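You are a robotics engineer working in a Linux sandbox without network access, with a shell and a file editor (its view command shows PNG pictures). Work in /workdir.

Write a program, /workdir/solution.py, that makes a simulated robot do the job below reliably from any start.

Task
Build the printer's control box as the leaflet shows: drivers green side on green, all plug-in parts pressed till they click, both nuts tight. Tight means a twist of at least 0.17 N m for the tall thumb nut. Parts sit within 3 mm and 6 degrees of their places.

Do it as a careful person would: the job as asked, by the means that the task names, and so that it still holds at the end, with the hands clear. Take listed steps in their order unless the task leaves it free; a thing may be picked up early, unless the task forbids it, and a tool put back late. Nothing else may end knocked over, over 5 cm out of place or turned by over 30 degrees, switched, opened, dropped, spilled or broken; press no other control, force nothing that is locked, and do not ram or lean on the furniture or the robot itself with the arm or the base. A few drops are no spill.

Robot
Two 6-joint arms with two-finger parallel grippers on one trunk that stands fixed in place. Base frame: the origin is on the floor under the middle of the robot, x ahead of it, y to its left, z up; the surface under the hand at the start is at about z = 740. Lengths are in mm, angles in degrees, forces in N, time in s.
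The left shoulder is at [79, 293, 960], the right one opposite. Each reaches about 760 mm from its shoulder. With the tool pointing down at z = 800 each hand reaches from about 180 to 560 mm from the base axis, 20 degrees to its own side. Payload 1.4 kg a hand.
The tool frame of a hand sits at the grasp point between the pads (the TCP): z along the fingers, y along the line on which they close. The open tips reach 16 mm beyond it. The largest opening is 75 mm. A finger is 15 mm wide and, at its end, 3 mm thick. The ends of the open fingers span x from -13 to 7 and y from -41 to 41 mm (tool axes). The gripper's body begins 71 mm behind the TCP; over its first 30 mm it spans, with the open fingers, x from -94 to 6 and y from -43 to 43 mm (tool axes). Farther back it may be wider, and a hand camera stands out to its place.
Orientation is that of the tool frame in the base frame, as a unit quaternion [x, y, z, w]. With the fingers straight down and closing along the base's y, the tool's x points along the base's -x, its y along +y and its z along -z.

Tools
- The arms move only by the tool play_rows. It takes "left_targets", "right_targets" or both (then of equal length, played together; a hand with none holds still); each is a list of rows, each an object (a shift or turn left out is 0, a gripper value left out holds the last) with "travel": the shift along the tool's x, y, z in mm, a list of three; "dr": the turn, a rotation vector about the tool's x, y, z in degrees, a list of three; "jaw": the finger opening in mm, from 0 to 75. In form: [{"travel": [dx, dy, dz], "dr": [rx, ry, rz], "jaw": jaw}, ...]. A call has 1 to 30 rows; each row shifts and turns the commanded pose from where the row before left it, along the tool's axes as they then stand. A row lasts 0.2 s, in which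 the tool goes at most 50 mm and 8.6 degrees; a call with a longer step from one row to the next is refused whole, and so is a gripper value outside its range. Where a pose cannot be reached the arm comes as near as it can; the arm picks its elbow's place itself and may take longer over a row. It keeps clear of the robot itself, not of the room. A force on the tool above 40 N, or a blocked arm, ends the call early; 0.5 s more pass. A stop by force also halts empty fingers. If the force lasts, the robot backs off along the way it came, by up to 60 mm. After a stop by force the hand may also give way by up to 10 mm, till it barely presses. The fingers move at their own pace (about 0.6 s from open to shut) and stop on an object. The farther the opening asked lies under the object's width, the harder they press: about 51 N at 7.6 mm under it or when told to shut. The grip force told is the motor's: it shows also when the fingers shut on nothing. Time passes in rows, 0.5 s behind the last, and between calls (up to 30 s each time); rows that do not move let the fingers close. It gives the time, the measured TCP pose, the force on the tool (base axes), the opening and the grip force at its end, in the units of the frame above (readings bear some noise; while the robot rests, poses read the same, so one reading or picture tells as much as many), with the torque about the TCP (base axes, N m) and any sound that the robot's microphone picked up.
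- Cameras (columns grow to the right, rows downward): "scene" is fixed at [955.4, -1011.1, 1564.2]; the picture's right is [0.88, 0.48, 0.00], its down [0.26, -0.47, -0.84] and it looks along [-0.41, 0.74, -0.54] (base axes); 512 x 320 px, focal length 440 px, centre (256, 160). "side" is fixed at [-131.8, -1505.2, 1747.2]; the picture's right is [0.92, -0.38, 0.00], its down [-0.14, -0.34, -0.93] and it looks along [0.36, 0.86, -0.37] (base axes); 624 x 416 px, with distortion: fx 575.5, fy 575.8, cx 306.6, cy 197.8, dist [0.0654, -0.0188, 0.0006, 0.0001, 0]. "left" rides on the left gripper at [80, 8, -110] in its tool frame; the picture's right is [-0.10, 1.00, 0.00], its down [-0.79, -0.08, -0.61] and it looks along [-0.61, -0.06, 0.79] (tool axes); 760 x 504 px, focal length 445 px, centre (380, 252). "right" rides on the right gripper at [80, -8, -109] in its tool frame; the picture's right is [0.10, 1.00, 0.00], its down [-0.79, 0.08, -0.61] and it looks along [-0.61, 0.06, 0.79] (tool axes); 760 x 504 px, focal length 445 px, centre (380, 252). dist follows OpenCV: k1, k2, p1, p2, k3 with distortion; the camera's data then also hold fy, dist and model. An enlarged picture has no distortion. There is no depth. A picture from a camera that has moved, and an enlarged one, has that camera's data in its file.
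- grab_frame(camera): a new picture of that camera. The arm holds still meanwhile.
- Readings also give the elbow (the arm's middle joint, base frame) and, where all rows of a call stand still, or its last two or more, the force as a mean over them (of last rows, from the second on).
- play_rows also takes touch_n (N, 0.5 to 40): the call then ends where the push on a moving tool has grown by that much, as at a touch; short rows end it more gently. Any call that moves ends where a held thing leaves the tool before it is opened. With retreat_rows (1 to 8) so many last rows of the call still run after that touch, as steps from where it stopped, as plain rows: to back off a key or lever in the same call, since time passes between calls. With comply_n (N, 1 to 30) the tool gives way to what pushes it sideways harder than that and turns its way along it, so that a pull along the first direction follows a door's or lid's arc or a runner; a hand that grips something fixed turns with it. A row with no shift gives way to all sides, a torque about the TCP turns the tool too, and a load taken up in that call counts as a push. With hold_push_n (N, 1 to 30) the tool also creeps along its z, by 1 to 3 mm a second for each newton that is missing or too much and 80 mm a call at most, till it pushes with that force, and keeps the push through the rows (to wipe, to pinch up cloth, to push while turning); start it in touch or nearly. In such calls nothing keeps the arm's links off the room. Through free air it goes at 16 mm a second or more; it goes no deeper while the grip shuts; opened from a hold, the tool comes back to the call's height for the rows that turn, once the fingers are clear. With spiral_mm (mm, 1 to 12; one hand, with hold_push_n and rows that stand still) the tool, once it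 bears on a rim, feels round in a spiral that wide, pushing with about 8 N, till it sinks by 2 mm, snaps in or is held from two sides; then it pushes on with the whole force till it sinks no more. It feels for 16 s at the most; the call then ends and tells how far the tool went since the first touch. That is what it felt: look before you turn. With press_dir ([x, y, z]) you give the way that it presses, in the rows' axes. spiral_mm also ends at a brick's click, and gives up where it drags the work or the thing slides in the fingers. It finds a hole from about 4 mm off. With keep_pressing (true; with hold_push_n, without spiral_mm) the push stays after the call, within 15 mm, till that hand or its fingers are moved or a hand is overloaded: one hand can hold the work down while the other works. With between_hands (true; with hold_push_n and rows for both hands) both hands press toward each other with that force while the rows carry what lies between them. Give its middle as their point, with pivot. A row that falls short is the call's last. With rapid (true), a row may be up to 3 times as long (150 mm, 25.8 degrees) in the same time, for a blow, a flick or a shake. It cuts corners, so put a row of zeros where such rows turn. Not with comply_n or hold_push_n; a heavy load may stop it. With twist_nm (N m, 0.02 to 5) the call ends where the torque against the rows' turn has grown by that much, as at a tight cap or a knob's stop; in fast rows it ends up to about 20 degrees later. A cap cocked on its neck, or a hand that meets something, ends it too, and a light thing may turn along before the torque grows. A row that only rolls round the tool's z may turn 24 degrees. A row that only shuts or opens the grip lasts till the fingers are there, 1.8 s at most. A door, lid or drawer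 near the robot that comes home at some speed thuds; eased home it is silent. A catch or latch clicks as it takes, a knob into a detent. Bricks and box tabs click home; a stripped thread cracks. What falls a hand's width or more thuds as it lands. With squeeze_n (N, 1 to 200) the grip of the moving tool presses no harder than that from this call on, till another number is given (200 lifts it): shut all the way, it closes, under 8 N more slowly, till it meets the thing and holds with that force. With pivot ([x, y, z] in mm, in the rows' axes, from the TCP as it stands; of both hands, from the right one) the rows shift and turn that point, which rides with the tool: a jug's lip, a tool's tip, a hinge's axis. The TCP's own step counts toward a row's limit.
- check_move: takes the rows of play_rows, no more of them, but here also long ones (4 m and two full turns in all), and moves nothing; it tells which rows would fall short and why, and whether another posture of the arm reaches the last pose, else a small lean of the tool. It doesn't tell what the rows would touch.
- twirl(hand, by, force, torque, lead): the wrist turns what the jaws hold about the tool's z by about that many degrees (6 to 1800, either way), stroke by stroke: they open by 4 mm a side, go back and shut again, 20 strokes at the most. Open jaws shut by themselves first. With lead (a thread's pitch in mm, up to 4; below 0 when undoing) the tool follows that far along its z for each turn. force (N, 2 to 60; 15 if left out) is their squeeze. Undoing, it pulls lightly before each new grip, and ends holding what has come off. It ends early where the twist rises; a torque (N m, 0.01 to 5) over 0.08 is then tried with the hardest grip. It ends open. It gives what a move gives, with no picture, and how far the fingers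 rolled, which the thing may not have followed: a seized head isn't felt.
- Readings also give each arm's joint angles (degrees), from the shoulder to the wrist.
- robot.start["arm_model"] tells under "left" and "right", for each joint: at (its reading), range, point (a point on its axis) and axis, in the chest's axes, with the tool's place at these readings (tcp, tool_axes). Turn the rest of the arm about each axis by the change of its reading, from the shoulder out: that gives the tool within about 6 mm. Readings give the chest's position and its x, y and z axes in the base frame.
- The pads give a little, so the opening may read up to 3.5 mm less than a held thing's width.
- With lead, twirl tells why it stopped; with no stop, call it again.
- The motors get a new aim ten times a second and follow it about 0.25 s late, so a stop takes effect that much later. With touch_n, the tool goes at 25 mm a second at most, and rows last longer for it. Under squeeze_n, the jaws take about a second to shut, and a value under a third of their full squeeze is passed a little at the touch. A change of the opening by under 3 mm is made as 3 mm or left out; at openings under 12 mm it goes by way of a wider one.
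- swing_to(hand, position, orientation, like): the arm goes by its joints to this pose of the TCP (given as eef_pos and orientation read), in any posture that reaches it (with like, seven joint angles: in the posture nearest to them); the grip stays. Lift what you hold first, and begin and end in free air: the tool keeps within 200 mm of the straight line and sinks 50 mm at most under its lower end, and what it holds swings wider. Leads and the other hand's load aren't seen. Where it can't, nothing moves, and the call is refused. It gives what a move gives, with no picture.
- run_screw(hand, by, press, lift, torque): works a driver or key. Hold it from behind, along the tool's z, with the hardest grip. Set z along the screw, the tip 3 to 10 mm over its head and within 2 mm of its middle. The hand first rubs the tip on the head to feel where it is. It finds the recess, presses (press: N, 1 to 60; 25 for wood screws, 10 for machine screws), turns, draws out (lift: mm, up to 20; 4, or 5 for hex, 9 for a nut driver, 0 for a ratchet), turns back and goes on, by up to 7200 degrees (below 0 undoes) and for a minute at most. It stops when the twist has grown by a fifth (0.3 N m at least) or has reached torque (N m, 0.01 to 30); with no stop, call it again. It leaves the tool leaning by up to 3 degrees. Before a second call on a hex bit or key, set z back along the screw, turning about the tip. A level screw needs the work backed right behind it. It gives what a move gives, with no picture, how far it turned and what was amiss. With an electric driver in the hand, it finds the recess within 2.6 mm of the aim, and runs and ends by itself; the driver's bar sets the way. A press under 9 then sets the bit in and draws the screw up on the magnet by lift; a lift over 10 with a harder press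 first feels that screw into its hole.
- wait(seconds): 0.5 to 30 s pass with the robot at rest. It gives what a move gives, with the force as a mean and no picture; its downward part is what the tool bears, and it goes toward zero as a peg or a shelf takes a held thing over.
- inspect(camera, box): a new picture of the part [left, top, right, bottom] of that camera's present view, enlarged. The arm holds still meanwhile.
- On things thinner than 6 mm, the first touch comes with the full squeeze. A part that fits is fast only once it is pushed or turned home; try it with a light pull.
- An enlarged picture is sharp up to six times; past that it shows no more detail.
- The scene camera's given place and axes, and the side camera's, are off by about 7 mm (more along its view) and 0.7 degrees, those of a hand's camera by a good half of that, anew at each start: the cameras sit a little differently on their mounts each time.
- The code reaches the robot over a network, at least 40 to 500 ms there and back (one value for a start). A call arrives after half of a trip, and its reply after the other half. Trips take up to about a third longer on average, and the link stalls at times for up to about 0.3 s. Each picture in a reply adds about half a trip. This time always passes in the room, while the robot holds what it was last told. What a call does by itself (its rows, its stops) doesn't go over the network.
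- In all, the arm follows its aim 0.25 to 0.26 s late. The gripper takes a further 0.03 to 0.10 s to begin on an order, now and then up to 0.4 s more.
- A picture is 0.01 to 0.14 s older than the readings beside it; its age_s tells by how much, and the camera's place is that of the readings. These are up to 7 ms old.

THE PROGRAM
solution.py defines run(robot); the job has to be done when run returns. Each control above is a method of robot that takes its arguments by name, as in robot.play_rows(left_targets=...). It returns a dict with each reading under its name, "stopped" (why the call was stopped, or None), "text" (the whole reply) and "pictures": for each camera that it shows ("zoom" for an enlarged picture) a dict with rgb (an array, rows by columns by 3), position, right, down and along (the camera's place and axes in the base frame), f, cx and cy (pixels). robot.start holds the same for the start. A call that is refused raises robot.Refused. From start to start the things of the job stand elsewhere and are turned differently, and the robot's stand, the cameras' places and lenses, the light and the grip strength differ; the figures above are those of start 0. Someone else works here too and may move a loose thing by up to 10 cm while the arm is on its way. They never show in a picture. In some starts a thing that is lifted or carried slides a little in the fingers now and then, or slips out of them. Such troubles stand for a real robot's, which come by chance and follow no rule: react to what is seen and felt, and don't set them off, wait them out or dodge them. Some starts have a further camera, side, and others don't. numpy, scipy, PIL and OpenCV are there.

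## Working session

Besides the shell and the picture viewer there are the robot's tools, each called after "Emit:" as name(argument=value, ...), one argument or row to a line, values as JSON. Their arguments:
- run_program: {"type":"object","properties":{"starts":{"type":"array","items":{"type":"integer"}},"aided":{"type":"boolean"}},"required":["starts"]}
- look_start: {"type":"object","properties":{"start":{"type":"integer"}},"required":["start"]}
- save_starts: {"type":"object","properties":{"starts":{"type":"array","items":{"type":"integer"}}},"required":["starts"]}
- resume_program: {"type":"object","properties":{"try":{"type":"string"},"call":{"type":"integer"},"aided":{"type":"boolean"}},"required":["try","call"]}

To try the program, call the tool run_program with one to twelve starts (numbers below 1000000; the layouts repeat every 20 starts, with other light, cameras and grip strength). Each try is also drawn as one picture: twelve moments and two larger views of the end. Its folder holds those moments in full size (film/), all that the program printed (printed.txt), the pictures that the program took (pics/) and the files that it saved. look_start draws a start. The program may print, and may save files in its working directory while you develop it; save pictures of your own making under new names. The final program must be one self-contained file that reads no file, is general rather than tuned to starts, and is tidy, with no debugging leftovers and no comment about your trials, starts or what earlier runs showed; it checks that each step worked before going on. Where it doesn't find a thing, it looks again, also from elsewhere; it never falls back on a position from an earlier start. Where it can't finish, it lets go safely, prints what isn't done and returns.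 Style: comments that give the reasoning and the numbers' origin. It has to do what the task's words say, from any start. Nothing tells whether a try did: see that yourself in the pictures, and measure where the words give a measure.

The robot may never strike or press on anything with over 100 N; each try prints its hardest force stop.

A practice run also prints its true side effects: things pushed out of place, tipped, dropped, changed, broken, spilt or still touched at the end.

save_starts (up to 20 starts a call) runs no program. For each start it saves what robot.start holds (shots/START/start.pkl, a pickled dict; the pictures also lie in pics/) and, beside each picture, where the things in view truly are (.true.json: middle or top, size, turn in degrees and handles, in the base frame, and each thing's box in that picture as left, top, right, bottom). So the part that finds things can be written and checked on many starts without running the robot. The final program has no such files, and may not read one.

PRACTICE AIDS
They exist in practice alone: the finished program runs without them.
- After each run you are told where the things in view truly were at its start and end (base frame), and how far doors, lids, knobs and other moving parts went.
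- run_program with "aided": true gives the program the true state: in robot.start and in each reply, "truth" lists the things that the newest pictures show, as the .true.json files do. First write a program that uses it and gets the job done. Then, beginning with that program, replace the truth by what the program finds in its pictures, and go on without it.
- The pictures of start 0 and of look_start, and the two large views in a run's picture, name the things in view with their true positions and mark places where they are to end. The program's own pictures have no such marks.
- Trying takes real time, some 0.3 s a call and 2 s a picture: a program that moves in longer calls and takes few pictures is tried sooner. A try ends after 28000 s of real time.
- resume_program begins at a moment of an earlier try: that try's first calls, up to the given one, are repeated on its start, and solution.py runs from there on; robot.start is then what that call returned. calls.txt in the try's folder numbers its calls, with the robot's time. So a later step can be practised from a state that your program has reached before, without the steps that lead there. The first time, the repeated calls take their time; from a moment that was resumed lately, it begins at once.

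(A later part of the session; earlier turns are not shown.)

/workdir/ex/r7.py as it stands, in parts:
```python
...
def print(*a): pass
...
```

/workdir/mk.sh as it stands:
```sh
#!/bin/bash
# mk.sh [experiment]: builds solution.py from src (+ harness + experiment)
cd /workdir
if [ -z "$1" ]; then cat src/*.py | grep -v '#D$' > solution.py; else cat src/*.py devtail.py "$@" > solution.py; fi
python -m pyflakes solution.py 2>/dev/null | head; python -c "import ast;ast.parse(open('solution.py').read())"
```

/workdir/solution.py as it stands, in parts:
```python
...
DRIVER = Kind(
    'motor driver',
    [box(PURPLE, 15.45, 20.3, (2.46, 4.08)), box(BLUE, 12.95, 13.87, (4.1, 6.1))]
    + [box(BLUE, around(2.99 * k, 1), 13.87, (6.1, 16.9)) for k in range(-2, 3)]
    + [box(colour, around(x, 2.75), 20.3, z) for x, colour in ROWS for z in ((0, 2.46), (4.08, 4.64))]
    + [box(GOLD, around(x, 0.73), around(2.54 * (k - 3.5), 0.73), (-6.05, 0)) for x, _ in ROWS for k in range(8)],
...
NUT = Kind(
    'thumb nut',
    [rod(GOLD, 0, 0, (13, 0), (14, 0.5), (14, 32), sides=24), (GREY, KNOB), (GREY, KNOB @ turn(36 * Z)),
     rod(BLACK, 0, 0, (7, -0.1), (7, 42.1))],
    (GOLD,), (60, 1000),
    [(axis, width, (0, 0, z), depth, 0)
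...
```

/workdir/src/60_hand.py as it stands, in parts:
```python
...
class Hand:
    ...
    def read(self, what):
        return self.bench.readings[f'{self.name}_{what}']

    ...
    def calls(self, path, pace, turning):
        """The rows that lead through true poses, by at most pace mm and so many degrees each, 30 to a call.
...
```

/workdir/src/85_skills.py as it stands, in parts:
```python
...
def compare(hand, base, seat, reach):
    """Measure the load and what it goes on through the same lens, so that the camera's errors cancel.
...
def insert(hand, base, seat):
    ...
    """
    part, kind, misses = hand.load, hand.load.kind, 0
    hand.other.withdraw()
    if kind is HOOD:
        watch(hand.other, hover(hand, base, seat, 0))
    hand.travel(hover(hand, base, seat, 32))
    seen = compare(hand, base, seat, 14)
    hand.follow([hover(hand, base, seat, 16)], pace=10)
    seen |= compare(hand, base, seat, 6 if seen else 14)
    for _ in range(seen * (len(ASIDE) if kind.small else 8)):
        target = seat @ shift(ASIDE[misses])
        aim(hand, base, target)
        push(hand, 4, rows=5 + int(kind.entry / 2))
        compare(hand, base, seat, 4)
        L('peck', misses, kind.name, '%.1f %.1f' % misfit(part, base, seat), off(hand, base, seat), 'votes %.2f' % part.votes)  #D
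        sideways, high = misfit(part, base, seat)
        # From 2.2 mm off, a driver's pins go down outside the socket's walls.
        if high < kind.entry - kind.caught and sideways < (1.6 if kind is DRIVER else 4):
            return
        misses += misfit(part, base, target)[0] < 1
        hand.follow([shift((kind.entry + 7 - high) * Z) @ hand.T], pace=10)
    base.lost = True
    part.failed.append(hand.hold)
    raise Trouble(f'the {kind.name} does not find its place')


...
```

```bash
cd /workdir; cat src/90_job.py; cat src/70_search.py
```

```text
# ---------------------------------------------------------------------------
# The job
# ---------------------------------------------------------------------------

WANTED = {CASE: 1, CARD: 1, HOOD: 1, DRIVER: 4, TERMINAL: 1, FUSE: 1, NUT: 2}


class Job:
    """The leaflet's steps; done counts those that are finished, and staged is where the case was pulled to."""

    # Most troubles are noticed before anything is touched and cost only seconds, so a step may be tried
    # often, for as long as PATIENCE (s) lasts.
    TRIES, PATIENCE = 80, 1800

    def __init__(self, robot):
        self.bench, self.done, self.staged = Bench(robot), 0, None

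    def known(self, kind):
        """The parts of a kind that have been found; if none is loose, look for more first."""
        bench = self.bench
        if all(part in bench.built for part in bench.parts if part.kind is kind):
            survey(bench, {kind: sum(part.kind is kind for part in bench.parts) + 1})
        parts = [part for part in bench.parts if part.kind is kind and part not in bench.built]
        if not parts:
            raise Trouble(f'no {kind.name} is to be found')
        return parts

    def built(self, kind):
        return next(part for part in self.bench.built if part.kind is kind)

    def find_again(self, part):
        """Search for a lost part, first near where it was."""
        bench = self.bench
        if part in bench.built:
            part.lost, part = False, bench.top
            part.lost = True
        count = sum(other.kind is part.kind and not other.lost for other in bench.parts)
        if survey(bench, {part.kind: count + 1}, near=part.middle):
            raise Trouble(f'the {part.kind.name} is not to be found again')
        found = bench.parts.pop()
        twin = min(part.kind.twins, key=lambda twin: gap(found.T @ twin, part.T)[1])
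        if max(gap(found.T @ twin, part.T)) > 20:
            part.failed = []
        bench.move(part, found.T @ twin)
        part.lost, part.votes = False, found.votes

    def put_aside(self, hand):
        """Set the load down where it is handy for the step that is due, and let go."""
        part, (_, base_kind, seat) = hand.load, STEPS[self.done]
        to_go = costs_to_go(self.bench, part, self.built(base_kind).T @ seat) if part.kind.small else None
        _, T = resting_place(hand, to_go)
        L('aside', hand.name, _, T[:3, 3])  #D
        hand.other.withdraw()
        hand.travel(shift((TABLE + 35 - carry(T, hand.extent)[:, 2].min()) * Z) @ T)
        push(hand, 3, rows=25)
        part.lost, part.failed, part.surprises = True, [], 0
        release(hand)

    def recover(self):
        """After trouble, make sure of what the hands hold and of where the parts are."""
        for hand in self.bench.hands:
            if hand.load and hand.opening < 0.8:
                hand.load.lost, hand.load = True, None
            if hand.load:
                with contextlib.suppress(Trouble):
                    hand.other.withdraw()
                lift(hand)
                # After much trouble with one hold, it is best to begin afresh.
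                with contextlib.suppress(Trouble):
                    if len(hand.load.failed) < 3:
                        check_load(hand)
                        continue
                self.put_aside(hand)
        for part in [part for part in self.bench.parts if part.lost]:
            if part.lost:
                self.find_again(part)

    def attempt(self, step, *arguments):
        """Try a step until it works. A ValueError comes from a choice among poses of which none was left."""
        until = self.bench.readings['time_s'] + self.PATIENCE
        for tries in range(self.TRIES):
            try:
                if tries or any(part.lost for part in self.bench.parts):
                    self.recover()
                return step(*arguments)
            except (Trouble, ValueError) as trouble:
                print(f'Trouble: {trouble}')
                L('TROUBLE', trouble)  #D
            if self.bench.readings['time_s'] > until:
                break
        raise Trouble(f'gave up after {tries + 1} tries')

    def stage_case(self):
        """The hands can point straight down only near the robot. Pull the case there by an ear, if need be."""
        bench = self.bench
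        bench.built = bench.built or self.known(CASE)
        case = self.built(CASE)
        loads = [(self.known(kind)[0], seat) for kind, _, seat in STEPS[self.done:] if not kind.small]
        for moves in range(3):
            options = case_options(bench, case, loads)
            move, work, hand, i, goal = min(options, key=lambda option: option[0] * (1 + 2 * moves) + option[1])
            L('stage', options[0][1], move, work, hand and hand.name, goal[:3, 3], heading(goal[:3, 0]))  #D
            if hand is None:
                break
            hand.other.withdraw()
            take(hand, case, CASE.grasps[i].at(pick_options(hand, case)[1][i]))
            start, held = case.T, inv(case.T) @ hand.T
            goal = shift((start - goal)[2, 3] * Z) @ goal
            n = int(max(gap(start, goal)[0] / 12, gap(start, goal)[1] / 4)) + 1
            way = [blend(start, goal, (k + 1) / n) for k in range(n)]
            try:
                hand.follow([T @ held for T in way], pace=20)
                hand.settle(goal @ held, 4, tries=1)
                hand.play([{}] * 5, comply_n=1)
            finally:
                # Whatever lay close to the way may have been pushed along.
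                for part in bench.parts:
                    part.lost |= min(CASE.bulk.clearance(carry(inv(T), part.corners)).min() for T in way) < 15
                case.lost = True
                let_go(hand, 50)
            self.recover()
        self.staged = case.T

    def pick_best(self, kind, base, seat):
        """Pick the part, hand and grasp that lead to the seat most easily."""
        bench, options = self.bench, []
        for part in self.known(kind):
            to_go = costs_to_go(bench, part, base.T @ seat)
            for hand in bench.hands:
                costs, poses = pick_options(hand, part)
                # At worst the part is laid down somewhere handier, and taken anew.
                costs += np.minimum(to_go[hand], RELAY + FROM_HANDY)
                i = costs.argmin()
                options.append((costs[i], hand, part, kind.grasps[i].at(poses[i])))
        cost, hand, part, grasp = min(options, key=lambda option: option[0])
        if not np.isfinite(cost):
            part.lost = True
            raise Trouble(f'no way shows to take the {kind.name}')
        L('pick', kind.name, '%.1f' % cost, hand.name, part.middle, desc(grasp))  #D
        pick(hand, part, grasp)
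        return hand

    def fetch(self, kind, base, seat):
        """Get a part into a hand, held so that it can be set in. Returns the hand, and the seat as the part fits it."""
        bench = self.bench
        hand = next((hand for hand in bench.hands if hand.load), None) or self.pick_best(kind, base, seat)
        part = hand.load
        for _ in range(5):
            costs, twins = finish_options(hand, part, [hand.hold], base.T @ seat)
            to_go, onward = costs_to_go(bench, part, base.T @ seat), np.full(1, np.inf)
            if kind.small:
                onward = pass_costs(kind, [hand.hold], kind.grasps)[0] + to_go[hand.other]
                onward += [10 * sum(map(grasp.likeness, part.failed)) for grasp in kind.grasps]
            L('holding', desc(hand.hold), 'finish %.1f onward %.1f' % (costs[0], onward.min()))  #D
            if costs[0] + 12 * sum(map(hand.hold.likeness, part.failed)) <= min(onward.min(), 45):
                return hand, seat @ twins[0]
            poses, options = meeting_poses(hand), [(np.inf, None, None)]
            for i in np.argsort(onward)[:min(16, np.isfinite(onward).sum())]:
                cost, T = meeting(hand, poses, inv(hand.hold.T) @ kind.grasps[i].T)
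                options.append((onward[i] + cost, kind.grasps[i], T))
            cost, grasp, T = min(options, key=lambda option: option[0])
            if grasp is None or cost > RELAY + FROM_HANDY and cost > RELAY + resting_place(hand, to_go)[0]:
                break
            L('pass %.1f' % cost, desc(grasp), T[:3, 3], T[:3, 2] * 100)  #D
            hand_over(hand, grasp, T)
            hand = hand.other
        self.put_aside(hand)
        raise Trouble(f'the {kind.name} could not be turned in the hands')

    def set_in(self, kind, base, seat):
        """Fetch a part and set it on its seat. Returns the hand, the part and the seat as the part fits it."""
        hand, seat = self.fetch(kind, base, seat)
        checkpoint(self, 'holding ' + kind.name)  #D
        self.bench.heard = ''
        insert(hand, base, seat)
        checkpoint(self, 'inserted ' + kind.name)  #D
        return hand, hand.load, seat

    def lay(self, kind, base, seat):
        """Card and hood lie loosely on their pins."""
        hand, part, seat = self.set_in(kind, base, seat)
        release(hand)
        if not sits(hand, part, base, seat):
            part.lost = True
            raise Trouble(f'the {kind.name} does not sit in its place')
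        self.bench.build_in(part, base.T @ seat)

    def plug(self, kind, base, seat):
        """The small parts click. Where a jolt or the picture leaves a doubt, press once more from above."""
        hand, part, seat = self.set_in(kind, base, seat)
        press_home(hand, base, seat)
        sure = release(hand) & sits(hand, part, base, seat)
        self.bench.build_in(part, base.T @ seat)
        if not sure:
            with contextlib.suppress(Trouble):
                bear_on(hand, pose(hand.T, carry(part.T, kind.bulk.corners[:, 2].max() * Z)) @ shift(-TIP * Z), 28)
            with contextlib.suppress(Trouble):
                lift(hand)

    def start_nut(self, hood, seat):
        """Set a nut on the stud and give it its first turn, unless one is there already. Returns that nut."""
        bench = self.bench
        # One that slips out over the stud may catch on the thread, and jolt the box. It is told by its
        # height: upright on the table or on the hood's top, it would be 20 mm or more from that.
        for nut in (part for part in bench.parts if part.kind is NUT and part.T[2, 2] > 0.95):
            off = (inv(hood.T @ seat) @ nut.T)[:3, 3]
            if norm(off[:2]) < 45 and abs(off[2] - 4) < 11:
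                hood.lost = nut not in bench.built
                break
        else:
            hand, nut, _ = self.set_in(NUT, hood, seat)
            hand.follow(circling(hand.T, nut.T, FIRST_TURN)[1:], hold_push_n=3, press_dir=hand.downward)
            release(hand)
        if nut not in bench.built:
            bench.build_in(nut, hood.T @ seat @ shift(6 * Z))
            self.recover()
        return nut

    def fasten(self, hood, seat):
        """One hand turns the nut, and the other keeps the box from spinning along."""
        bench, nut = self.bench, self.start_nut(hood, seat)
        cost, hand, grasp, stroke, holder = fastening_plan(bench, hood.T, seat, nut.failed)
        if not np.isfinite(cost):
            self.stage_case()
            raise Trouble('the hands do not reach the nut')
        L('tighten', cost, hand.name, stroke, tilt_of(grasp), holder[:3, 3], holder[:3, 2] * 100)  #D
        hand.withdraw()
        try:
            # 135 mm from the nut, the full twist pulls sideways with 2 N; a push of 20 N easily holds that.
            bear_on(hand.other, holder, 20, keep_pressing=True)
            screw_down(hand, nut, hood, seat, grasp, stroke)
            nut.T = hood.T @ seat
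        except Trouble:
            hood.lost = True
            nut.failed += [Grasp(inv(hood.T) @ holder, 0)] * (nut in bench.built)
            raise
        finally:
            for each in (hand, hand.other):
                with contextlib.suppress(Trouble):
                    lift(each)
                    each.withdraw()

    def install(self, kind, base_kind, seat):
        """One step of the leaflet. Should the box have been moved, it may first have to be pulled back."""
        if not any(hand.load for hand in self.bench.hands) and max(gap(self.staged, self.built(CASE).T)) > 30:
            self.stage_case()
        if kind is NUT:
            self.fasten(self.built(base_kind), seat)
        else:
            (self.plug if kind.small else self.lay)(kind, self.built(base_kind), seat)

    def prepare(self):
        self.attempt(calibrate_on_card, self.bench)
        self.attempt(survey, self.bench, WANTED)
        checkpoint(self, 'surveyed')  #D
        self.attempt(self.stage_case)
        checkpoint(self, 'staged')  #D

    def build(self):
        for step in STEPS[self.done:]:
            self.attempt(self.install, *step)
            self.done += 1
            checkpoint(self, 'done %d' % self.done)  #D

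    def clear_hands(self):
        for hand in self.bench.hands:
            with contextlib.suppress(Trouble):
                if hand.load:
                    self.put_aside(hand)
                hand.withdraw()


def run(robot):
    job = Job(robot)
    try:
        job.prepare()
        job.build()
        print('The control box is built.')
    except Trouble as trouble:
        left = [kind.name for kind, _, _ in STEPS[job.done:-len(NUT_SEATS)]] + ['the last tightening of the nuts']
        print(f'Stopped: {trouble}. Not done: {", ".join(left)}.')
    finally:
        job.clear_hands()


# ---------------------------------------------------------------------------
# Finding the parts, and calibrating the arms on the way
# ---------------------------------------------------------------------------

def depth_of(bench, kind, eye, ray):
    """How far along a line of sight a part of this kind lies: on the table or, if it has fallen there, on the hood."""
    floor = TABLE
    for hood in (part for part in bench.parts if part.kind is HOOD and kind.small):
        depth = HOOD.bulk.cast(carry(inv(hood.T), eye), ray[None] @ hood.T[:3, :3])[0][0]
        if np.isfinite(depth) and eye[2] + depth * ray[2] > hood.T[2, 3] + 30:
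            floor = eye[2] + depth * ray[2]
    return (floor + kind.rise - eye[2]) / min(ray[2], -0.1)


def spots(hand, view, kind):
    """Where patches of the kind's colours and size lie (base frame), apart from the parts that are known."""
    scores, eye = colour_scores(view.levels[0]), hand.eye
    # Red is taken widely, since the glossy fuse mirrors the green card; so it takes in the terminal's orange.
    mask = np.uint8(scores[..., kind.colours].sum(-1) - scores[..., ORANGE] * (kind is FUSE) > 0.5)
    for part in hand.bench.parts:
        for colour, corners in part.kind.shape.solids:
            points = carry(inv(eye) @ part.T, corners)
            if colour in kind.colours and points[:, 2].min() > 20 and not part.lost:
                hull = cv2.convexHull(np.int32(view.pixel(points)))
                cv2.polylines(cv2.fillConvexPoly(mask, hull, 0), [hull], True, 0, 7 if part.kind is kind else 13)
    count, labels = cv2.connectedComponents(cv2.dilate(mask, np.ones((5, 5), np.uint8)))
    found, tints = [], view.levels[0] / (view.levels[0].max(2, keepdims=True) + 8)
    for label in range(1, count):
        patch = (labels == label) & (mask > 0)
        pixel = np.argwhere(patch).mean(0)[::-1]
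        ray = eye[:3, :3] @ view.ray(pixel)
        depth = depth_of(hand.bench, kind, eye[:3, 3], ray)
        place, area = eye[:3, 3] + depth * ray, patch.sum() * (depth / view.f) ** 2
        if (kind.area[0] < area < kind.area[1] and view.holds(pixel, 15)
                and norm((CELLS - place)[:, :2], axis=1).min() < 40):
            # A part stands out from what it lies on; the blotches of the floor don't.
            rim = (cv2.dilate(np.uint8(patch), np.ones((13, 13), np.uint8)) > 0) & (labels != label)
            contrast = np.ptp(np.median(tints[patch], axis=0) - np.median(tints[rim], axis=0))
            if contrast > 0.2 or kind in (CARD, HOOD):
                found.append((area * contrast ** 2, place))
    return [place for _, place in sorted(found, key=lambda item: -item[0])]


def recognise(kind, view, place, up, blockers):
    """Fit a kind of part in any attitude near place (camera frame); a large part that lies is right side up."""
    allowed = None if kind.small or up is None else lambda turns: turns[:, :, 2] @ up > 0.9
    starts = [T for _, T in kind.templates.guesses(view, place, allowed, 4 if allowed else 8)]
    found = best_fit(kind.shape, starts, [view], blockers)
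    found = best_fit(kind.shape, [found.T] + [found.T @ mimic for mimic in kind.mimics], [view], blockers)
    return retilt(kind.shape, found, [view], blockers, 0.03) if kind.small else found


def identify(hand, kind, place, slack=0):
    """Enlarge a spot. Returns the new part that lies there and its score, or None and 0.

    Its size in the picture tells its distance, so prints and things on the floor come out at a wrong height.
    """
    size = kind.shape.radius * (1.7 if kind is CASE else 1.3)
    view = hand.zoom(place + np.vstack([np.eye(3), -np.eye(3)]) * size, 0.2 * size)
    bench, back, part = hand.bench, inv(hand.eye), Part(kind, shift(place))
    if kind is CASE:
        found = recognise_case(view, back, hand.blockers())
    else:
        found = recognise(kind, view, carry(back, place), back[:3, 2], hand.blockers())
    base = next((other for other in bench.built if other.kind is kind), None)
    if kind in (CARD, HOOD) and base and base.lost:
        # In the box it lies level and as high as before, and what has been plugged in hides some of it.
        middle, up = carry(found.T, kind.shape.middle), back[:3, 2]
        along = (base.middle[2] - hand.eye[2, 3]) / min(middle @ up, -1)
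        T = shift(along * middle) @ pose(align(found.T[:3, 2], up), 0 * Z) @ shift(-middle) @ found.T
        riders = [(other.kind.shape, T @ inv(base.T) @ other.T) for other in bench.built if other.kind.small]
        found = track(kind.shape, T, [view], hand.blockers() + riders, 12, (4, (1.5, 1.5, 3)))
    elif kind in (CARD, HOOD) and found.quality < 0.5 < found.agreement:
        found = track(kind.shape, found.T, [view], hand.blockers(), 8, (4, 3))
    if not hand.note(part, found, view, hand.blockers()):
        return None, 0
    whole = view.holds(view.pixel(carry(found.T, kind.shape.corners))).mean() > (0.5 if kind is CASE else 0.9)
    lying = -20 - slack < part.corners[:, 2].min() + kind.rise - place[2] < 45 + slack
    sure = found.quality > 0.3 and found.agreement > 0.48
    return (part, found.score) if sure and whole and lying and not bench.knows(part) else (None, 0)


def recognise_case(view, back, blockers):
    """The case lies flat, so its yellow bar tells its pose but for the side on which the body lies."""
    mask = np.uint8(colour_scores(view.levels[0])[..., GOLD] > 0.5)
    count, labels, sizes, _ = cv2.connectedComponentsWithStats(mask)
    starts, eye = [], inv(back)
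    for label in 1 + np.argsort(-sizes[1:, cv2.CC_STAT_AREA])[:3]:
        rays = view.ray(np.argwhere(labels == label)[:, ::-1]) @ back[:3, :3]
        bar = eye[:3, 3] + rays * ((TABLE + 10 - eye[2, 3]) / rays[:, 2:])
        along = np.linalg.svd(bar - bar.mean(0), full_matrices=False)[2][0]
        starts += [back @ pose(turn((heading(along) + yaw) * Z), bar.mean(0)) @ shift([0, 52.5, -10])
                   for yaw in (-2, 2, 178, 182)]
    rough = best_fit(CASE.shape, starts, [view], blockers, ((6, 6, 2), (0.3, 0.3, 4)))
    return track(CASE.shape, rough.T, [view], blockers, 8, (4, (0.5, 0.5, 2))) if starts else rough


def coverage(hand, poses, points=CELLS, steep=38):
    """For each tool pose, which points its camera shows well: near, steeply, and behind neither fingers nor plate."""
    eyes = poses @ hand.mount
    x, y, z = carry_each(inv(eyes), points).transpose(2, 0, 1)
    rays = points - eyes[:, None, :3, 3]
    distance = norm(rays, axis=2)
    # The open fingers leave the picture free above them, between them and beside them.
    free = (y < -0.15 * z) | (np.abs(x) < 0.2 * z) & (y < 0.3 * z) | (np.abs(x) > 0.5 * z + y) & (y < 0.1 * z)
    free &= points[:, 0] + rays[..., 0] * (PLATE[2] - points[:, 2]) / rays[..., 2] > PLATE[0] + 8
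    # The picture spans 0.85 by 0.57 of the distance each way. From 520 mm the fuse is still 4 pixels thick.
    return (free & (np.abs(x) < 0.78 * z) & (y > -0.52 * z) & (distance < 520)
            & (rays[..., 2] < -np.sin(np.radians(steep)) * distance))


def note_roughness(hand, view, cells):
    """Note the strongest edge within 28 mm of these cells, to know where a part can be laid down.
    Rims and ribs show in every picture, shadows only in some."""
    patch = np.stack(np.meshgrid(*[np.arange(-28, 29, 2)] * 2, -6), -1)[:, :, 0]
    for i in np.flatnonzero(cells):
        light = np.log(view.colours(view.pixel(carry(inv(hand.eye), CELLS[i] + patch)), 2).sum(2) + 30)
        hand.bench.roughness[i] = min(hand.bench.roughness[i], np.abs(cv2.Laplacian(light, -1))[1:-1, 1:-1].max())


def survey(bench, wanted, near=None, views=14, slack=0):
    """Look over the table until the wanted numbers of parts are known, each time from the place that
    shows most of what has been seen least. With near, the cells around that point count most."""
    def missing():
        return [kind for kind, n in wanted.items()
                if sum(part.kind is kind and not part.lost for part in bench.parts) < n]

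    middle, spread = (CELLS.mean(0) * X, 400) if near is None else (near, 120)
    worth = 0.04 + np.exp(-0.5 * (norm((CELLS - middle)[:, :2], axis=1) / spread) ** 2)
    eyes, dismissed, doubtful = [], [], []
    for _ in range(views):
        if not missing():
            break
        options = []
        for hand in (hand for hand in bench.hands if not hand.load):
            poses = np.vstack([hand.viewpoints(target, 370, 130)[i % 3::3] for i, target in enumerate(CELLS[::11])
                               if target[1] * hand.arm.side > -120])
            gains = coverage(hand, poses) @ worth * (1 - np.abs(hand.arm.joints(poses) - hand.q).max(1) / 900)
            if hand.other.load:
                gains *= (-hand.arm.side * carry_each(poses, hand.arm.HULL)[..., 1]).max(1) < 170
            for eye in eyes:
                gains *= norm((poses @ hand.mount - eye)[:, :3, 3], axis=1) > 50
            # A little chance in the choice, so that a second search doesn't repeat the first.
            gains *= bench.random.uniform(0.9, 1, len(gains))
            options.append((gains.max(), poses[gains.argmax()], hand))
        _, T, hand = max(options, key=lambda option: option[0])
        hand.other.withdraw()
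        hand.travel(T)
        hand.set_jaws(75)
        view, covered = hand.photo(), coverage(hand, hand.T[None])[0]
        worth[covered] *= 0.1
        eyes.append(hand.eye)
        note_roughness(hand, view, covered)
        for kind in missing():
            # Parts that touch make one spot, so the spots are told anew after each find.
            tried = []
            while kind in missing():
                places = [place for place in spots(hand, view, kind) if all(norm(place - other) > 5 for other in tried)
                          and sum(k is kind and norm(place - other) < 25 for k, other in dismissed) < 2]
                if not places:
                    break
                place = places[0]
                tried.append(place)
                if coverage(hand, hand.T[None], place[None]).all():
                    part, score = identify(hand, kind, place, slack)
                    # A weak find counts only when a second view has it at the same place.
                    if part and (score > 1.1 or any(other.kind is kind and norm(other.middle - part.middle) < 12
                                                    and gap(eye, hand.eye)[0] > 40 for other, eye in doubtful)):
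                        bench.add(part)
                        continue
                    if part:
                        doubtful.append((part, hand.eye))
                    else:
                        dismissed.append((kind, place))
                # Ill seen from here: worth a look from elsewhere.
                if kind in missing():
                    worth[norm(CELLS - place, axis=1).argmin()] = 4
    return missing()


def fit_mount(hand, views):
    """Find how the camera sits on the hand; along its view that may be 15 mm from what is told. In the
    median of several pictures the background fades, and the front half of the open fingers stays sharp."""
    view = View(dict(views[0].picture, rgb=np.median([view.picture['rgb'] for view in views], axis=0)), hand.white)
    shape = Shape(finger_solids(75))
    shape.weights *= (shape.points[:, 2] > -35) & (np.abs(shape.tangents[:, 2]) > 0.1)
    fits = [fit(shape, shift([0, y, z]) @ inv(hand.mount), [view], 8, doubt=(10, 0.3))
            for y in (-6, 0, 6) for z in (-12, 0, 12)]
    hand.mount = inv(max(fits, key=lambda found: found.quality).T)


def sight(hand, card, count=6):
    """Look at the card from postures as unlike as can be, and from some more if too few of them show it.
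    Returns the sightings, for calibrate()."""
    hand.other.withdraw()
    hand.set_jaws(75)
    poses = np.vstack([hand.viewpoints(card.middle, distance, 120) for distance in (270, 330, 390)])
    joints, chosen = hand.arm.joints(poses), [hand.arm.room(poses).argmax()]
    while len(chosen) < 2 * count:
        chosen.append(norm((joints[:, None] - joints[chosen]) / [1, 1, 1, 1, 1, 2], axis=2).min(1).argmax())
    seen, views = [], []
    for i in sorted(chosen[:count], key=lambda i: abs(joints[i, 5] - 118 * np.sign(hand.q[5]))) + chosen[count:]:
        if len(views) >= count and len(seen) >= count - 1:
            break
        hand.travel(poses[i])
        views.append(hand.photo())
        for place in sorted(spots(hand, views[-1], CARD), key=lambda place: norm(place - card.middle))[:1]:
            part, _ = identify(hand, CARD, place, slack=40)
            if part:
                seen.append((hand.q, inv(hand.eye) @ part.T))
    fit_mount(hand, views)
    return [(hand.arm, q, hand.mount @ T) for q, T in seen]


def calibrate_on_card(bench):
    """Both hands look at the card, the part with the most edges. Should it be moved meanwhile, begin again."""
    for _ in range(3):
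        if survey(bench, {CARD: 1}, near=np.array([450, 0, TABLE]), slack=40):
            break
        card = bench.parts.pop()
        sightings = [sight(hand, card) for hand in bench.hands]
        if min(map(len, sightings)) >= 4:
            good = np.split(calibrate(sum(sightings, [])) < 5, [len(sightings[0])])
            if min(map(sum, good)) >= 4:
                return
    raise Trouble('the card could not be seen well enough to calibrate the arms')
```

```bash
cd /workdir; nproc; uptime; ls -d */ | head -30; python - <<'E'
import glob,os
rows=[]
for c in glob.glob('/workdir/*/*/calls.txt')+glob.glob('/workdir/*/*/*/calls.txt'):
    d=os.path.dirname(c)
    try: ps=[e.stat().st_mtime for e in os.scandir(d+'/pics') if e.name.endswith('png')]
    except Exception: ps=[]
    last=open(c).read().strip().splitlines()[-1][:60]
    rows.append((os.path.getmtime(c),d,len(ps),(max(ps)-min(ps))/60 if ps else 0,last))
import time
for r in sorted(rows)[-34:]: print(time.strftime('%d %H:%M',time.gmtime(r[0])),r[1][9:],r[2],'%.0f'%r[3],r[4])
E
grep -n "def move" -A22 src/60_hand.py; grep -n "def note" -A32 src/60_hand.py
```

```text
2
 12:55:12 up 16:01,  0 users,  load average: 0.03, 0.03, 0.07
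bak_ctx10/
bak_ctx11/
bak_ctx12a/
bak_ctx12b/
bak_ctx13a/
bak_ctx13b/
bak_ctx15a/
bak_ctx15b/
bak_ctx7a/
ex/
pics/
runs/
shots/
src/
start0/
v/
01 00:00 runs/038_start512 366 0 1235 2354.0 s play_rows
01 00:00 runs/038_start513 550 0 1896 2844.8 s play_rows
01 00:00 runs/038_start514 345 0 1188 2207.5 s play_rows
01 00:00 runs/038_start516 361 0 1230 2259.8 s play_rows
01 00:00 runs/038_start518 436 0 1443 2669.2 s play_rows
01 00:00 runs/038_start519 343 0 1212 2504.3 s play_rows
01 00:00 runs/039_start509 39 0 1609 2637.1 s play_rows
01 00:00 runs/040_start509 27 0 1441 2370.8 s play_rows
01 00:00 runs/041_start508 87 0 432 805.9 s play_rows
01 00:00 runs/041_start509 90 0 446 775.7 s play_rows
01 00:00 runs/041_start514 88 0 426 753.1 s play_rows
01 00:00 runs/042_start502 163 0 706 1314.6 s play_rows
01 00:00 runs/042_start508 164 0 660 1321.9 s play_rows
01 00:00 runs/042_start509 151 0 493 904.2 s inspect
01 00:00 runs/042_start514 155 0 658 1282.0 s play_rows
01 00:00 runs/042_start516 160 0 705 1316.5 s play_rows
01 00:00 runs/043_start502 95 0 392 820.9 s play_rows
01 00:00 runs/043_start508 102 0 427 946.7 s play_rows
01 00:00 runs/043_start509 94 0 397 871.5 s play_rows
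01 00:00 runs/043_start514 93 0 393 881.1 s play_rows
01 00:00 runs/043_start516 93 0 409 898.6 s play_rows
01 00:00 runs/043_start518 137 0 533 1063.7 s play_rows
01 00:00 runs/044_start2001 445 0 1803 3887.2 s play_rows
01 00:00 runs/044_start2003 431 0 1695 4026.3 s play_rows
01 00:00 runs/044_start2005 409 0 1642 3528.0 s play_rows
01 00:00 runs/044_start2006 353 0 1464 3787.0 s play_rows
01 00:00 runs/044_start2007 409 0 1058 2642.8 s play_rows
01 00:00 runs/044_start2010 396 0 1575 3451.5 s play_rows
01 00:00 runs/044_start2013 394 0 1528 3157.4 s play_rows
01 00:00 runs/044_start2015 348 0 1368 3006.8 s play_rows
01 00:00 runs/044_start2017 729 0 2032 3873.0 s play_rows
01 00:00 runs/044_start2018 426 0 1650 3746.4 s play_rows
01 00:00 runs/044_start2020 358 0 1393 3301.2 s play_rows
01 00:00 runs/044_start2024 385 0 1651 3433.3 s play_rows
95:    def move(self, part, T):
96-        """Note a part's new pose; what has been built moves as one."""
97-        change = T @ inv(part.T)
98-        for other in self.built if part in self.built else [part]:
99-            other.T = change @ other.T
100-
101-    def beyond(self, points):
102-        """How far each point lies outside the known ground; below 0 inside."""
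103-        sides = ConvexHull(self.ground).equations
104-        return (points[:, :2] @ sides[:, :2].T + sides[:, 2]).max(1)
105-
106-    def overstep(self, points):
107-        """How far points pass into the leaflet, which stands behind all parts and leans back by 20 degrees."""
108-        return (points[..., 0] - 0.36 * (points[..., 2] - TABLE)).max(-1) - self.ground[:, 0].max() - 20
109-
110-
111-# The tool's attitudes from which the camera is tried: any heading, and leaning up to 40 degrees.
112-ATTITUDES = np.array([turn(yaw * Z) @ turn(pitch * Y) @ turn(lean * X) @ DOWN for yaw in range(0, 360, 20)
113-                      for pitch in (-40, -20, 0, 20, 40) for lean in (-20, 0, 20)])
114-
115-
116-class Hand:
117-    """One arm with its gripper and camera. load is the part that it holds, and hold the grasp on it."""
317:    def note(self, part, found, view, blockers):
318-        if not part.kind.accepts(found):
319-            return False
320-        if gap(self.eye @ found.T, part.T)[1] > 60:
321-            part.votes = 0
322-        part.vote(found, view, blockers)
323-        axes, loose = (self.eye @ found.T)[:3, :3], part not in (self.load, self.other.load)
324-        up = axes[2]
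325-        if part.kind is NUT:
326-            # Its turn about its own axis is ours to choose: as it was or, lying, with a grip's axis level.
327-            found.T = found.T @ spin(heading(up if loose and abs(up[2]) < 0.8 else part.T[:3, 0] @ axes) * Z)
328-        if part.kind is FUSE and loose and abs(up[1]) > 0.9:
329-            # Lying on its broad face it shows little of how it leans, so it is taken to be level.
330-            middle = shift(FUSE.shape.middle)
331-            found.T = found.T @ middle @ pose(align(np.sign(up[1]) * Y, up)) @ inv(middle)
332-        self.bench.move(part, self.eye @ found.T)
333-        if part is self.load:
334-            self.hold = self.hold.at(inv(self.mount @ found.T))
335-        return True
336-
337-    def viewpoints(self, target, distance, height=TRAVEL, steep=43):
338-        """The safe poses in which the camera looks steeply at target, 15 degrees above its axis, over the fingers."""
339-        ray = self.mount[:3, :3] @ unit([0, -0.27, 1])
340-        turns = ATTITUDES[ATTITUDES[:, 2] @ ray < -np.sin(np.radians(steep))]
341-        poses = stack(turns, target - turns @ (self.mount[:3, 3] + distance * ray))
342-        points = carry_each(poses, self.extent)
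343-        return poses[(self.arm.room(poses) > 6) & (points[..., 2].min(1) > TABLE + height)
344-                     & (self.bench.overstep(points) < 0)]
```

```bash
cd /workdir; python - <<'E'
p='src/85_skills.py'
s=open(p).read()
a="""    seen |= compare(hand, base, seat, 6 if seen else 14)
"""
assert s.count(a)==1
s=s.replace(a,a+"    start = base.T @ seat\n")
b="""        # From 2.2 mm off, a driver's pins go down outside the socket's walls.
        if high < kind.entry - kind.caught and sideways < (1.6 if kind is DRIVER else 4):
"""
assert s.count(b)==1
s=s.replace(b,"""        # A nut that has taken the box along, by more than its own radius, is round the stud however high it seems.
        hooked = kind is NUT and norm((base.T @ seat - start)[:2, 3]) > 12
        # From 2.2 mm off, a driver's pins go down outside the socket's walls.
        if (hooked or high < kind.entry - kind.caught) and sideways < (1.6 if kind is DRIVER else 4):
""")
open(p,'w').write(s)
E
./mk.sh; diff final_044.py solution.py; awk 'length>120' solution.py; python -m py_compile solution.py && echo compiled; cp solution.py final_045.py
```

```text
2091a2092
>     start = base.T @ seat
2097a2099,2100
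>         # A nut that has taken the box along, by more than its own radius, is round the stud however high it seems.
>         hooked = kind is NUT and norm((base.T @ seat - start)[:2, 3]) > 12
2099c2102
<         if high < kind.entry - kind.caught and sideways < (1.6 if kind is DRIVER else 4):
---
>         if (hooked or high < kind.entry - kind.caught) and sideways < (1.6 if kind is DRIVER else 4):
compiled
```

Emit:
run_program(
  starts=[2012,2014,2016],
  aided=false,
)

```text
start 2012: the program ran to its end; ended at 3858 s after 1700 calls; force stops 0; side effects: none; picture: runs/045_start2012/film.png
truly, at the start (base frame, mm): controller case middle [370.0, 44.0, 754.0], turned 140.0 degrees; controller card middle [399.0, -205.0, 759.0], turned 71.0 degrees; fan hood middle [240.0, 396.0, 768.0], turned 54.0 degrees; motor driver middle [259.0, -317.0, 754.0], turned -139.0 degrees; motor driver middle [205.0, -243.0, 750.0], turned -179.0 degrees; motor driver middle [348.0, -340.0, 758.0], turned 90.0 degrees; motor driver middle [293.0, -308.0, 755.0], turned -170.0 degrees; flat fuse middle [268.0, -372.0, 749.0], turned -128.0 degrees; terminal block middle [283.0, -260.0, 751.0], turned 130.0 degrees; tall thumb nut middle [363.0, 177.0, 754.0], turned -108.0 degrees; tall thumb nut middle [375.0, 273.0, 756.0], turned -167.0 degrees; circuit parts board middle [310.0, -230.0, 747.0], turned -90.0 degrees; fan hood board middle [315.0, 333.0, 743.0], turned -93.0 degrees; control box leaflet middle [651.0, 82.0, 873.0], turned -83.0 degrees; orange t-shirt middle [511.0, -522.0, 776.0], its own corners (two of the hem, then the upper outer ends) [[515.0, -601.0, 745.0], [507.0, -529.0, 745.0], [609.0, -473.0, 745.0], [434.0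, -577.0, 745.0]], the middle of its top edge [533.0, -438.0, 749.0], 21% lying open; laundry bin middle [520.0, -525.0, 782.0], turned 0.0 degrees
truly, at the end (base frame, mm): controller case middle [392.0, 34.0, 754.0], turned 26.0 degrees; controller card middle [390.0, 38.0, 761.0], turned 26.0 degrees; fan hood middle [390.0, 37.0, 776.0], turned 26.0 degrees; motor driver middle [368.0, 51.0, 768.0], turned 26.0 degrees; motor driver middle [418.0, 76.0, 768.0], turned 26.0 degrees; motor driver middle [393.0, 64.0, 768.0], turned 26.0 degrees; motor driver middle [342.0, 39.0, 768.0], turned 26.0 degrees; flat fuse middle [432.0, 36.0, 765.0], turned -154.0 degrees; terminal block middle [365.0, 1.0, 765.0], turned -154.0 degrees; tall thumb nut middle [313.0, 0.0, 781.0], turned 29.0 degrees; tall thumb nut middle [468.0, 75.0, 781.0], turned -105.0 degrees; fan hood board middle [317.0, 330.0, 743.0], turned -93.0 degrees; circuit parts board middle [301.0, -238.0, 747.0], turned -90.0 degrees; orange t-shirt middle [511.0, -522.0, 776.0], its own corners (two of the hem, then the upper outer ends) [[515.0, -601.0, 745.0], [507.0, -529.0, 745.0], [609.0, -473.0, 745.0], [434.0, -577.0, 745.0]], the middle of its top edge [533.0, -438.0, 749.0], 21% lying open; laundry bin middle [520.0, -525.0, 782.0], turned 0.0 degrees
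Trouble: the terminal block is turned otherwise than it seemed
Trouble: the fuse could not be turned in the hands
Trouble: something is in the way beside the fuse
Trouble: something is in the way beside the fuse
Trouble: the fuse could not be turned in the hands
Trouble: something is in the way beside the fuse
Trouble: something is in the way beside the fuse
Trouble: the fuse could not be turned in the hands
Trouble: something is in the way beside the fuse
Trouble: something is in the way beside the fuse
Trouble: the fuse slipped in the right hand
Trouble: the fuse does not click
Trouble: the fuse could not be turned in the hands
Trouble: the left hand does not follow
A nut is tight: the twist reads 0.75 N m.
Trouble: the thumb nut does not find its place
A nut is tight: the twist reads 0.99 N m.
Trouble: the fingers do not find the nut on its stud
Trouble: the fingers do not find the nut on its stud
Trouble: the fingers do not find the nut on its stud
A nut is tight: the twist reads 0.73 N m.
A nut is tight: the twist reads 0.76 N m.
The control box is built.

start 2014: the program ran to its end; ended at 3571 s after 1465 calls; force stops 0; side effects: none; picture: runs/045_start2014/film.png
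truly, at the start (base frame, mm): controller case middle [465.0, 36.0, 754.0], turned -26.0 degrees; controller card middle [460.0, -157.0, 758.0], turned 158.0 degrees; fan hood middle [301.0, 407.0, 768.0], turned 62.0 degrees; motor driver middle [242.0, -284.0, 750.0], turned -167.0 degrees; motor driver middle [268.0, -344.0, 757.0], turned -147.0 degrees; motor driver middle [332.0, -327.0, 757.0], turned 104.0 degrees; motor driver middle [422.0, -244.0, 756.0], turned 101.0 degrees; flat fuse middle [299.0, -96.0, 749.0], turned 114.0 degrees; terminal block middle [316.0, -293.0, 751.0], turned 114.0 degrees; tall thumb nut middle [424.0, 274.0, 756.0], turned -133.0 degrees; tall thumb nut middle [320.0, 231.0, 756.0], turned -143.0 degrees; circuit parts board middle [360.0, -230.0, 747.0], turned -90.0 degrees; fan hood board middle [392.0, 321.0, 743.0], turned -82.0 degrees; control box leaflet middle [701.0, 133.0, 873.0], turned -92.0 degrees
truly, at the end (base frame, mm): controller case middle [422.0, 111.0, 754.0], turned 161.0 degrees; controller card middle [422.0, 106.0, 761.0], turned 161.0 degrees; fan hood middle [421.0, 107.0, 776.0], turned -18.0 degrees; motor driver middle [428.0, 81.0, 768.0], turned 162.0 degrees; motor driver middle [375.0, 98.0, 768.0], turned 162.0 degrees; motor driver middle [454.0, 72.0, 768.0], turned 162.0 degrees; motor driver middle [401.0, 90.0, 768.0], turned 162.0 degrees; terminal block middle [465.0, 115.0, 765.0], turned 161.0 degrees; tall thumb nut middle [340.0, 134.0, 781.0], turned -66.0 degrees; tall thumb nut middle [503.0, 79.0, 781.0], turned 53.0 degrees; fan hood board middle [395.0, 330.0, 743.0], turned -83.0 degrees; circuit parts board middle [361.0, -236.0, 747.0], turned -90.0 degrees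; orange t-shirt middle [561.0, -522.0, 776.0], its own corners (two of the hem, then the upper outer ends) [[565.0, -601.0, 745.0], [557.0, -529.0, 745.0], [659.0, -473.0, 745.0], [484.0, -577.0, 745.0]], the middle of its top edge [583.0, -438.0, 749.0], 21% lying open; laundry bin middle [570.0, -525.0, 782.0], turned 0.0 degrees
Trouble: the fingers do not find the nut on its stud
Trouble: the fingers do not find the nut on its stud
Trouble: the fingers do not find the nut on its stud
A nut is tight: the twist reads 0.74 N m.
A nut is tight: the twist reads 0.71 N m.
A nut is tight: the twist reads 0.76 N m.
A nut is tight: the twist reads 0.70 N m.
The control box is built.

start 2016: the program ran to its end; ended at 3193 s after 1430 calls; force stops 0; side effects: none; picture: runs/045_start2016/film.png
truly, at the start (base frame, mm): controller case middle [485.0, -2.0, 754.0], turned -76.0 degrees; controller card middle [475.0, -204.0, 757.0], turned 109.0 degrees; fan hood middle [270.0, 358.0, 768.0], turned 142.0 degrees; motor driver middle [302.0, -397.0, 757.0], turned -78.0 degrees; motor driver middle [253.0, -298.0, 753.0], turned -14.0 degrees; motor driver middle [300.0, -293.0, 757.0], turned 85.0 degrees; motor driver middle [353.0, -395.0, 757.0], turned -174.0 degrees; flat fuse middle [312.0, -188.0, 749.0], turned -117.0 degrees; terminal block middle [253.0, -380.0, 748.0], turned -162.0 degrees; tall thumb nut middle [424.0, 199.0, 756.0], turned 144.0 degrees; tall thumb nut middle [368.0, 158.0, 753.0], turned -51.0 degrees; fan hood board middle [357.0, 310.0, 743.0], turned -90.0 degrees; circuit parts board middle [360.0, -280.0, 747.0], turned -90.0 degrees; control box leaflet middle [673.0, -19.0, 873.0], turned -90.0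 degrees
truly, at the end (base frame, mm): controller case middle [399.0, 13.0, 754.0], turned -11.0 degrees; controller card middle [401.0, 16.0, 761.0], turned -11.0 degrees; fan hood middle [400.0, 17.0, 776.0], turned -11.0 degrees; motor driver middle [364.0, 46.0, 768.0], turned -12.0 degrees; motor driver middle [419.0, 35.0, 768.0], turned -11.0 degrees; motor driver middle [391.0, 41.0, 768.0], turned -11.0 degrees; motor driver middle [446.0, 30.0, 768.0], turned -11.0 degrees; flat fuse middle [434.0, -11.0, 765.0], turned -11.0 degrees; terminal block middle [359.0, 2.0, 765.0], turned 168.0 degrees; tall thumb nut middle [316.0, 34.0, 781.0], turned 55.0 degrees; tall thumb nut middle [484.0, 0.0, 781.0], turned -25.0 degrees; fan hood board middle [360.0, 314.0, 743.0], turned -90.0 degrees; circuit parts board middle [361.0, -283.0, 747.0], turned -91.0 degrees; orange t-shirt middle [561.0, -572.0, 776.0], its own corners (two of the hem, then the upper outer ends) [[565.0, -651.0, 745.0], [557.0, -579.0, 745.0], [659.0, -523.0, 745.0], [484.0, -627.0, 745.0]], the middle of its top edge [583.0, -488.0, 749.0], 21% lying open; laundry bin middle [570.0, -575.0, 782.0], turned 0.0 degrees
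A nut is tight: the twist reads 0.43 N m.
A nut is tight: the twist reads 0.54 N m.
A nut is tight: the twist reads 0.48 N m.
A nut is tight: the twist reads 0.51 N m.
The control box is built.
```

```bash
cd /workdir; cmp solution.py final_045.py && echo same; grep -c -i click runs/045_start2014/calls.txt; grep -h "slipped" runs/044_start{2010,2013,2015,2017,2018,2020,2024}/printed.txt runs/045_*/printed.txt; grep -h "tight" runs/044_start{2010,2013,2015,2018,2020,2024}/printed.txt runs/045_*/printed.txt | awk '{print $8}' | sort -n | sed -n '1p;$p'
```

```text
same
0
Trouble: the fuse slipped in the right hand
0.31
0.99
```

View /workdir/runs/045_start2014/film.png

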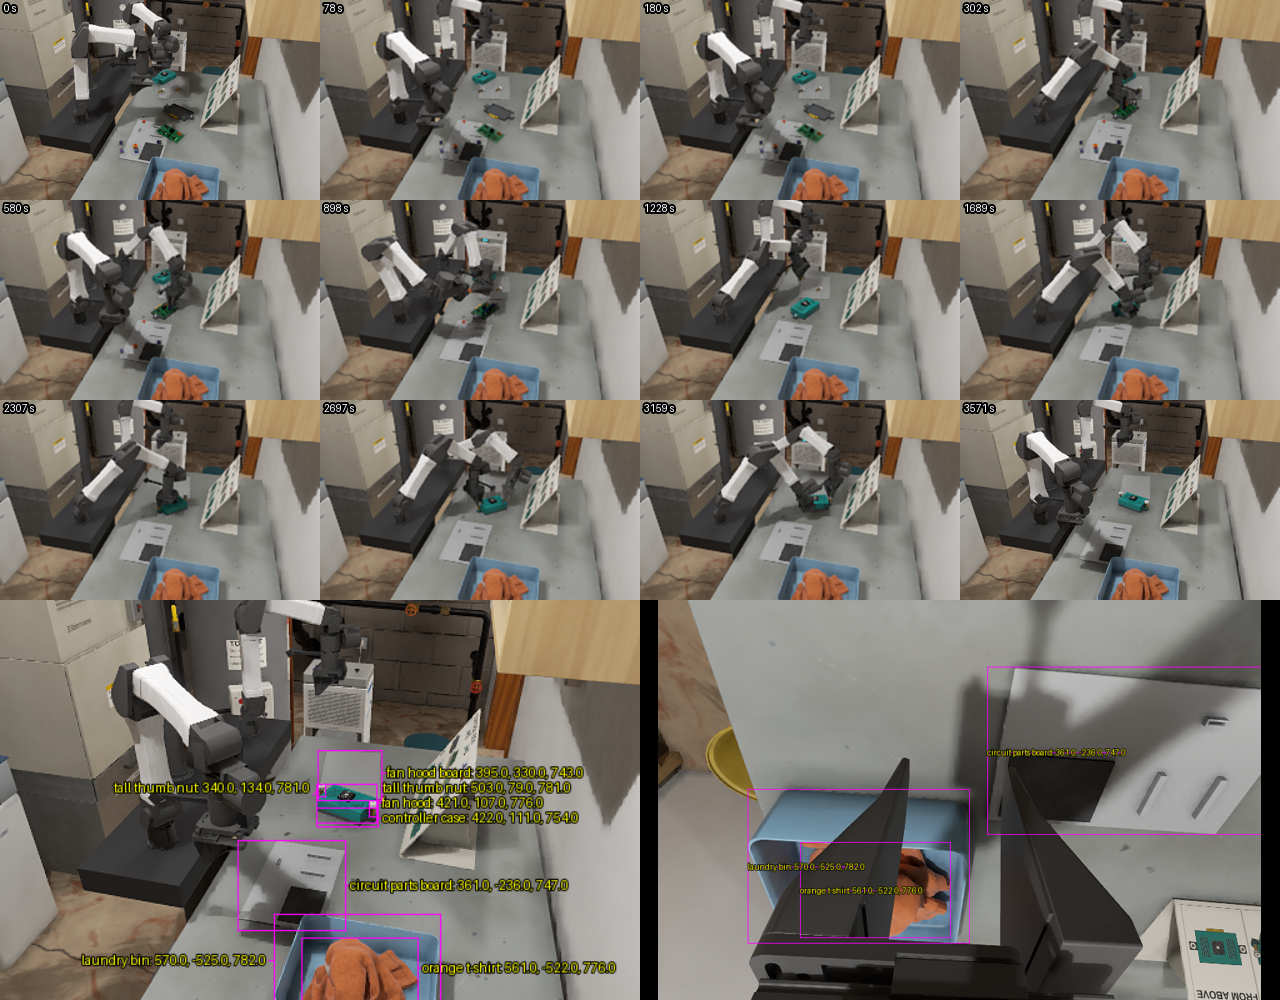

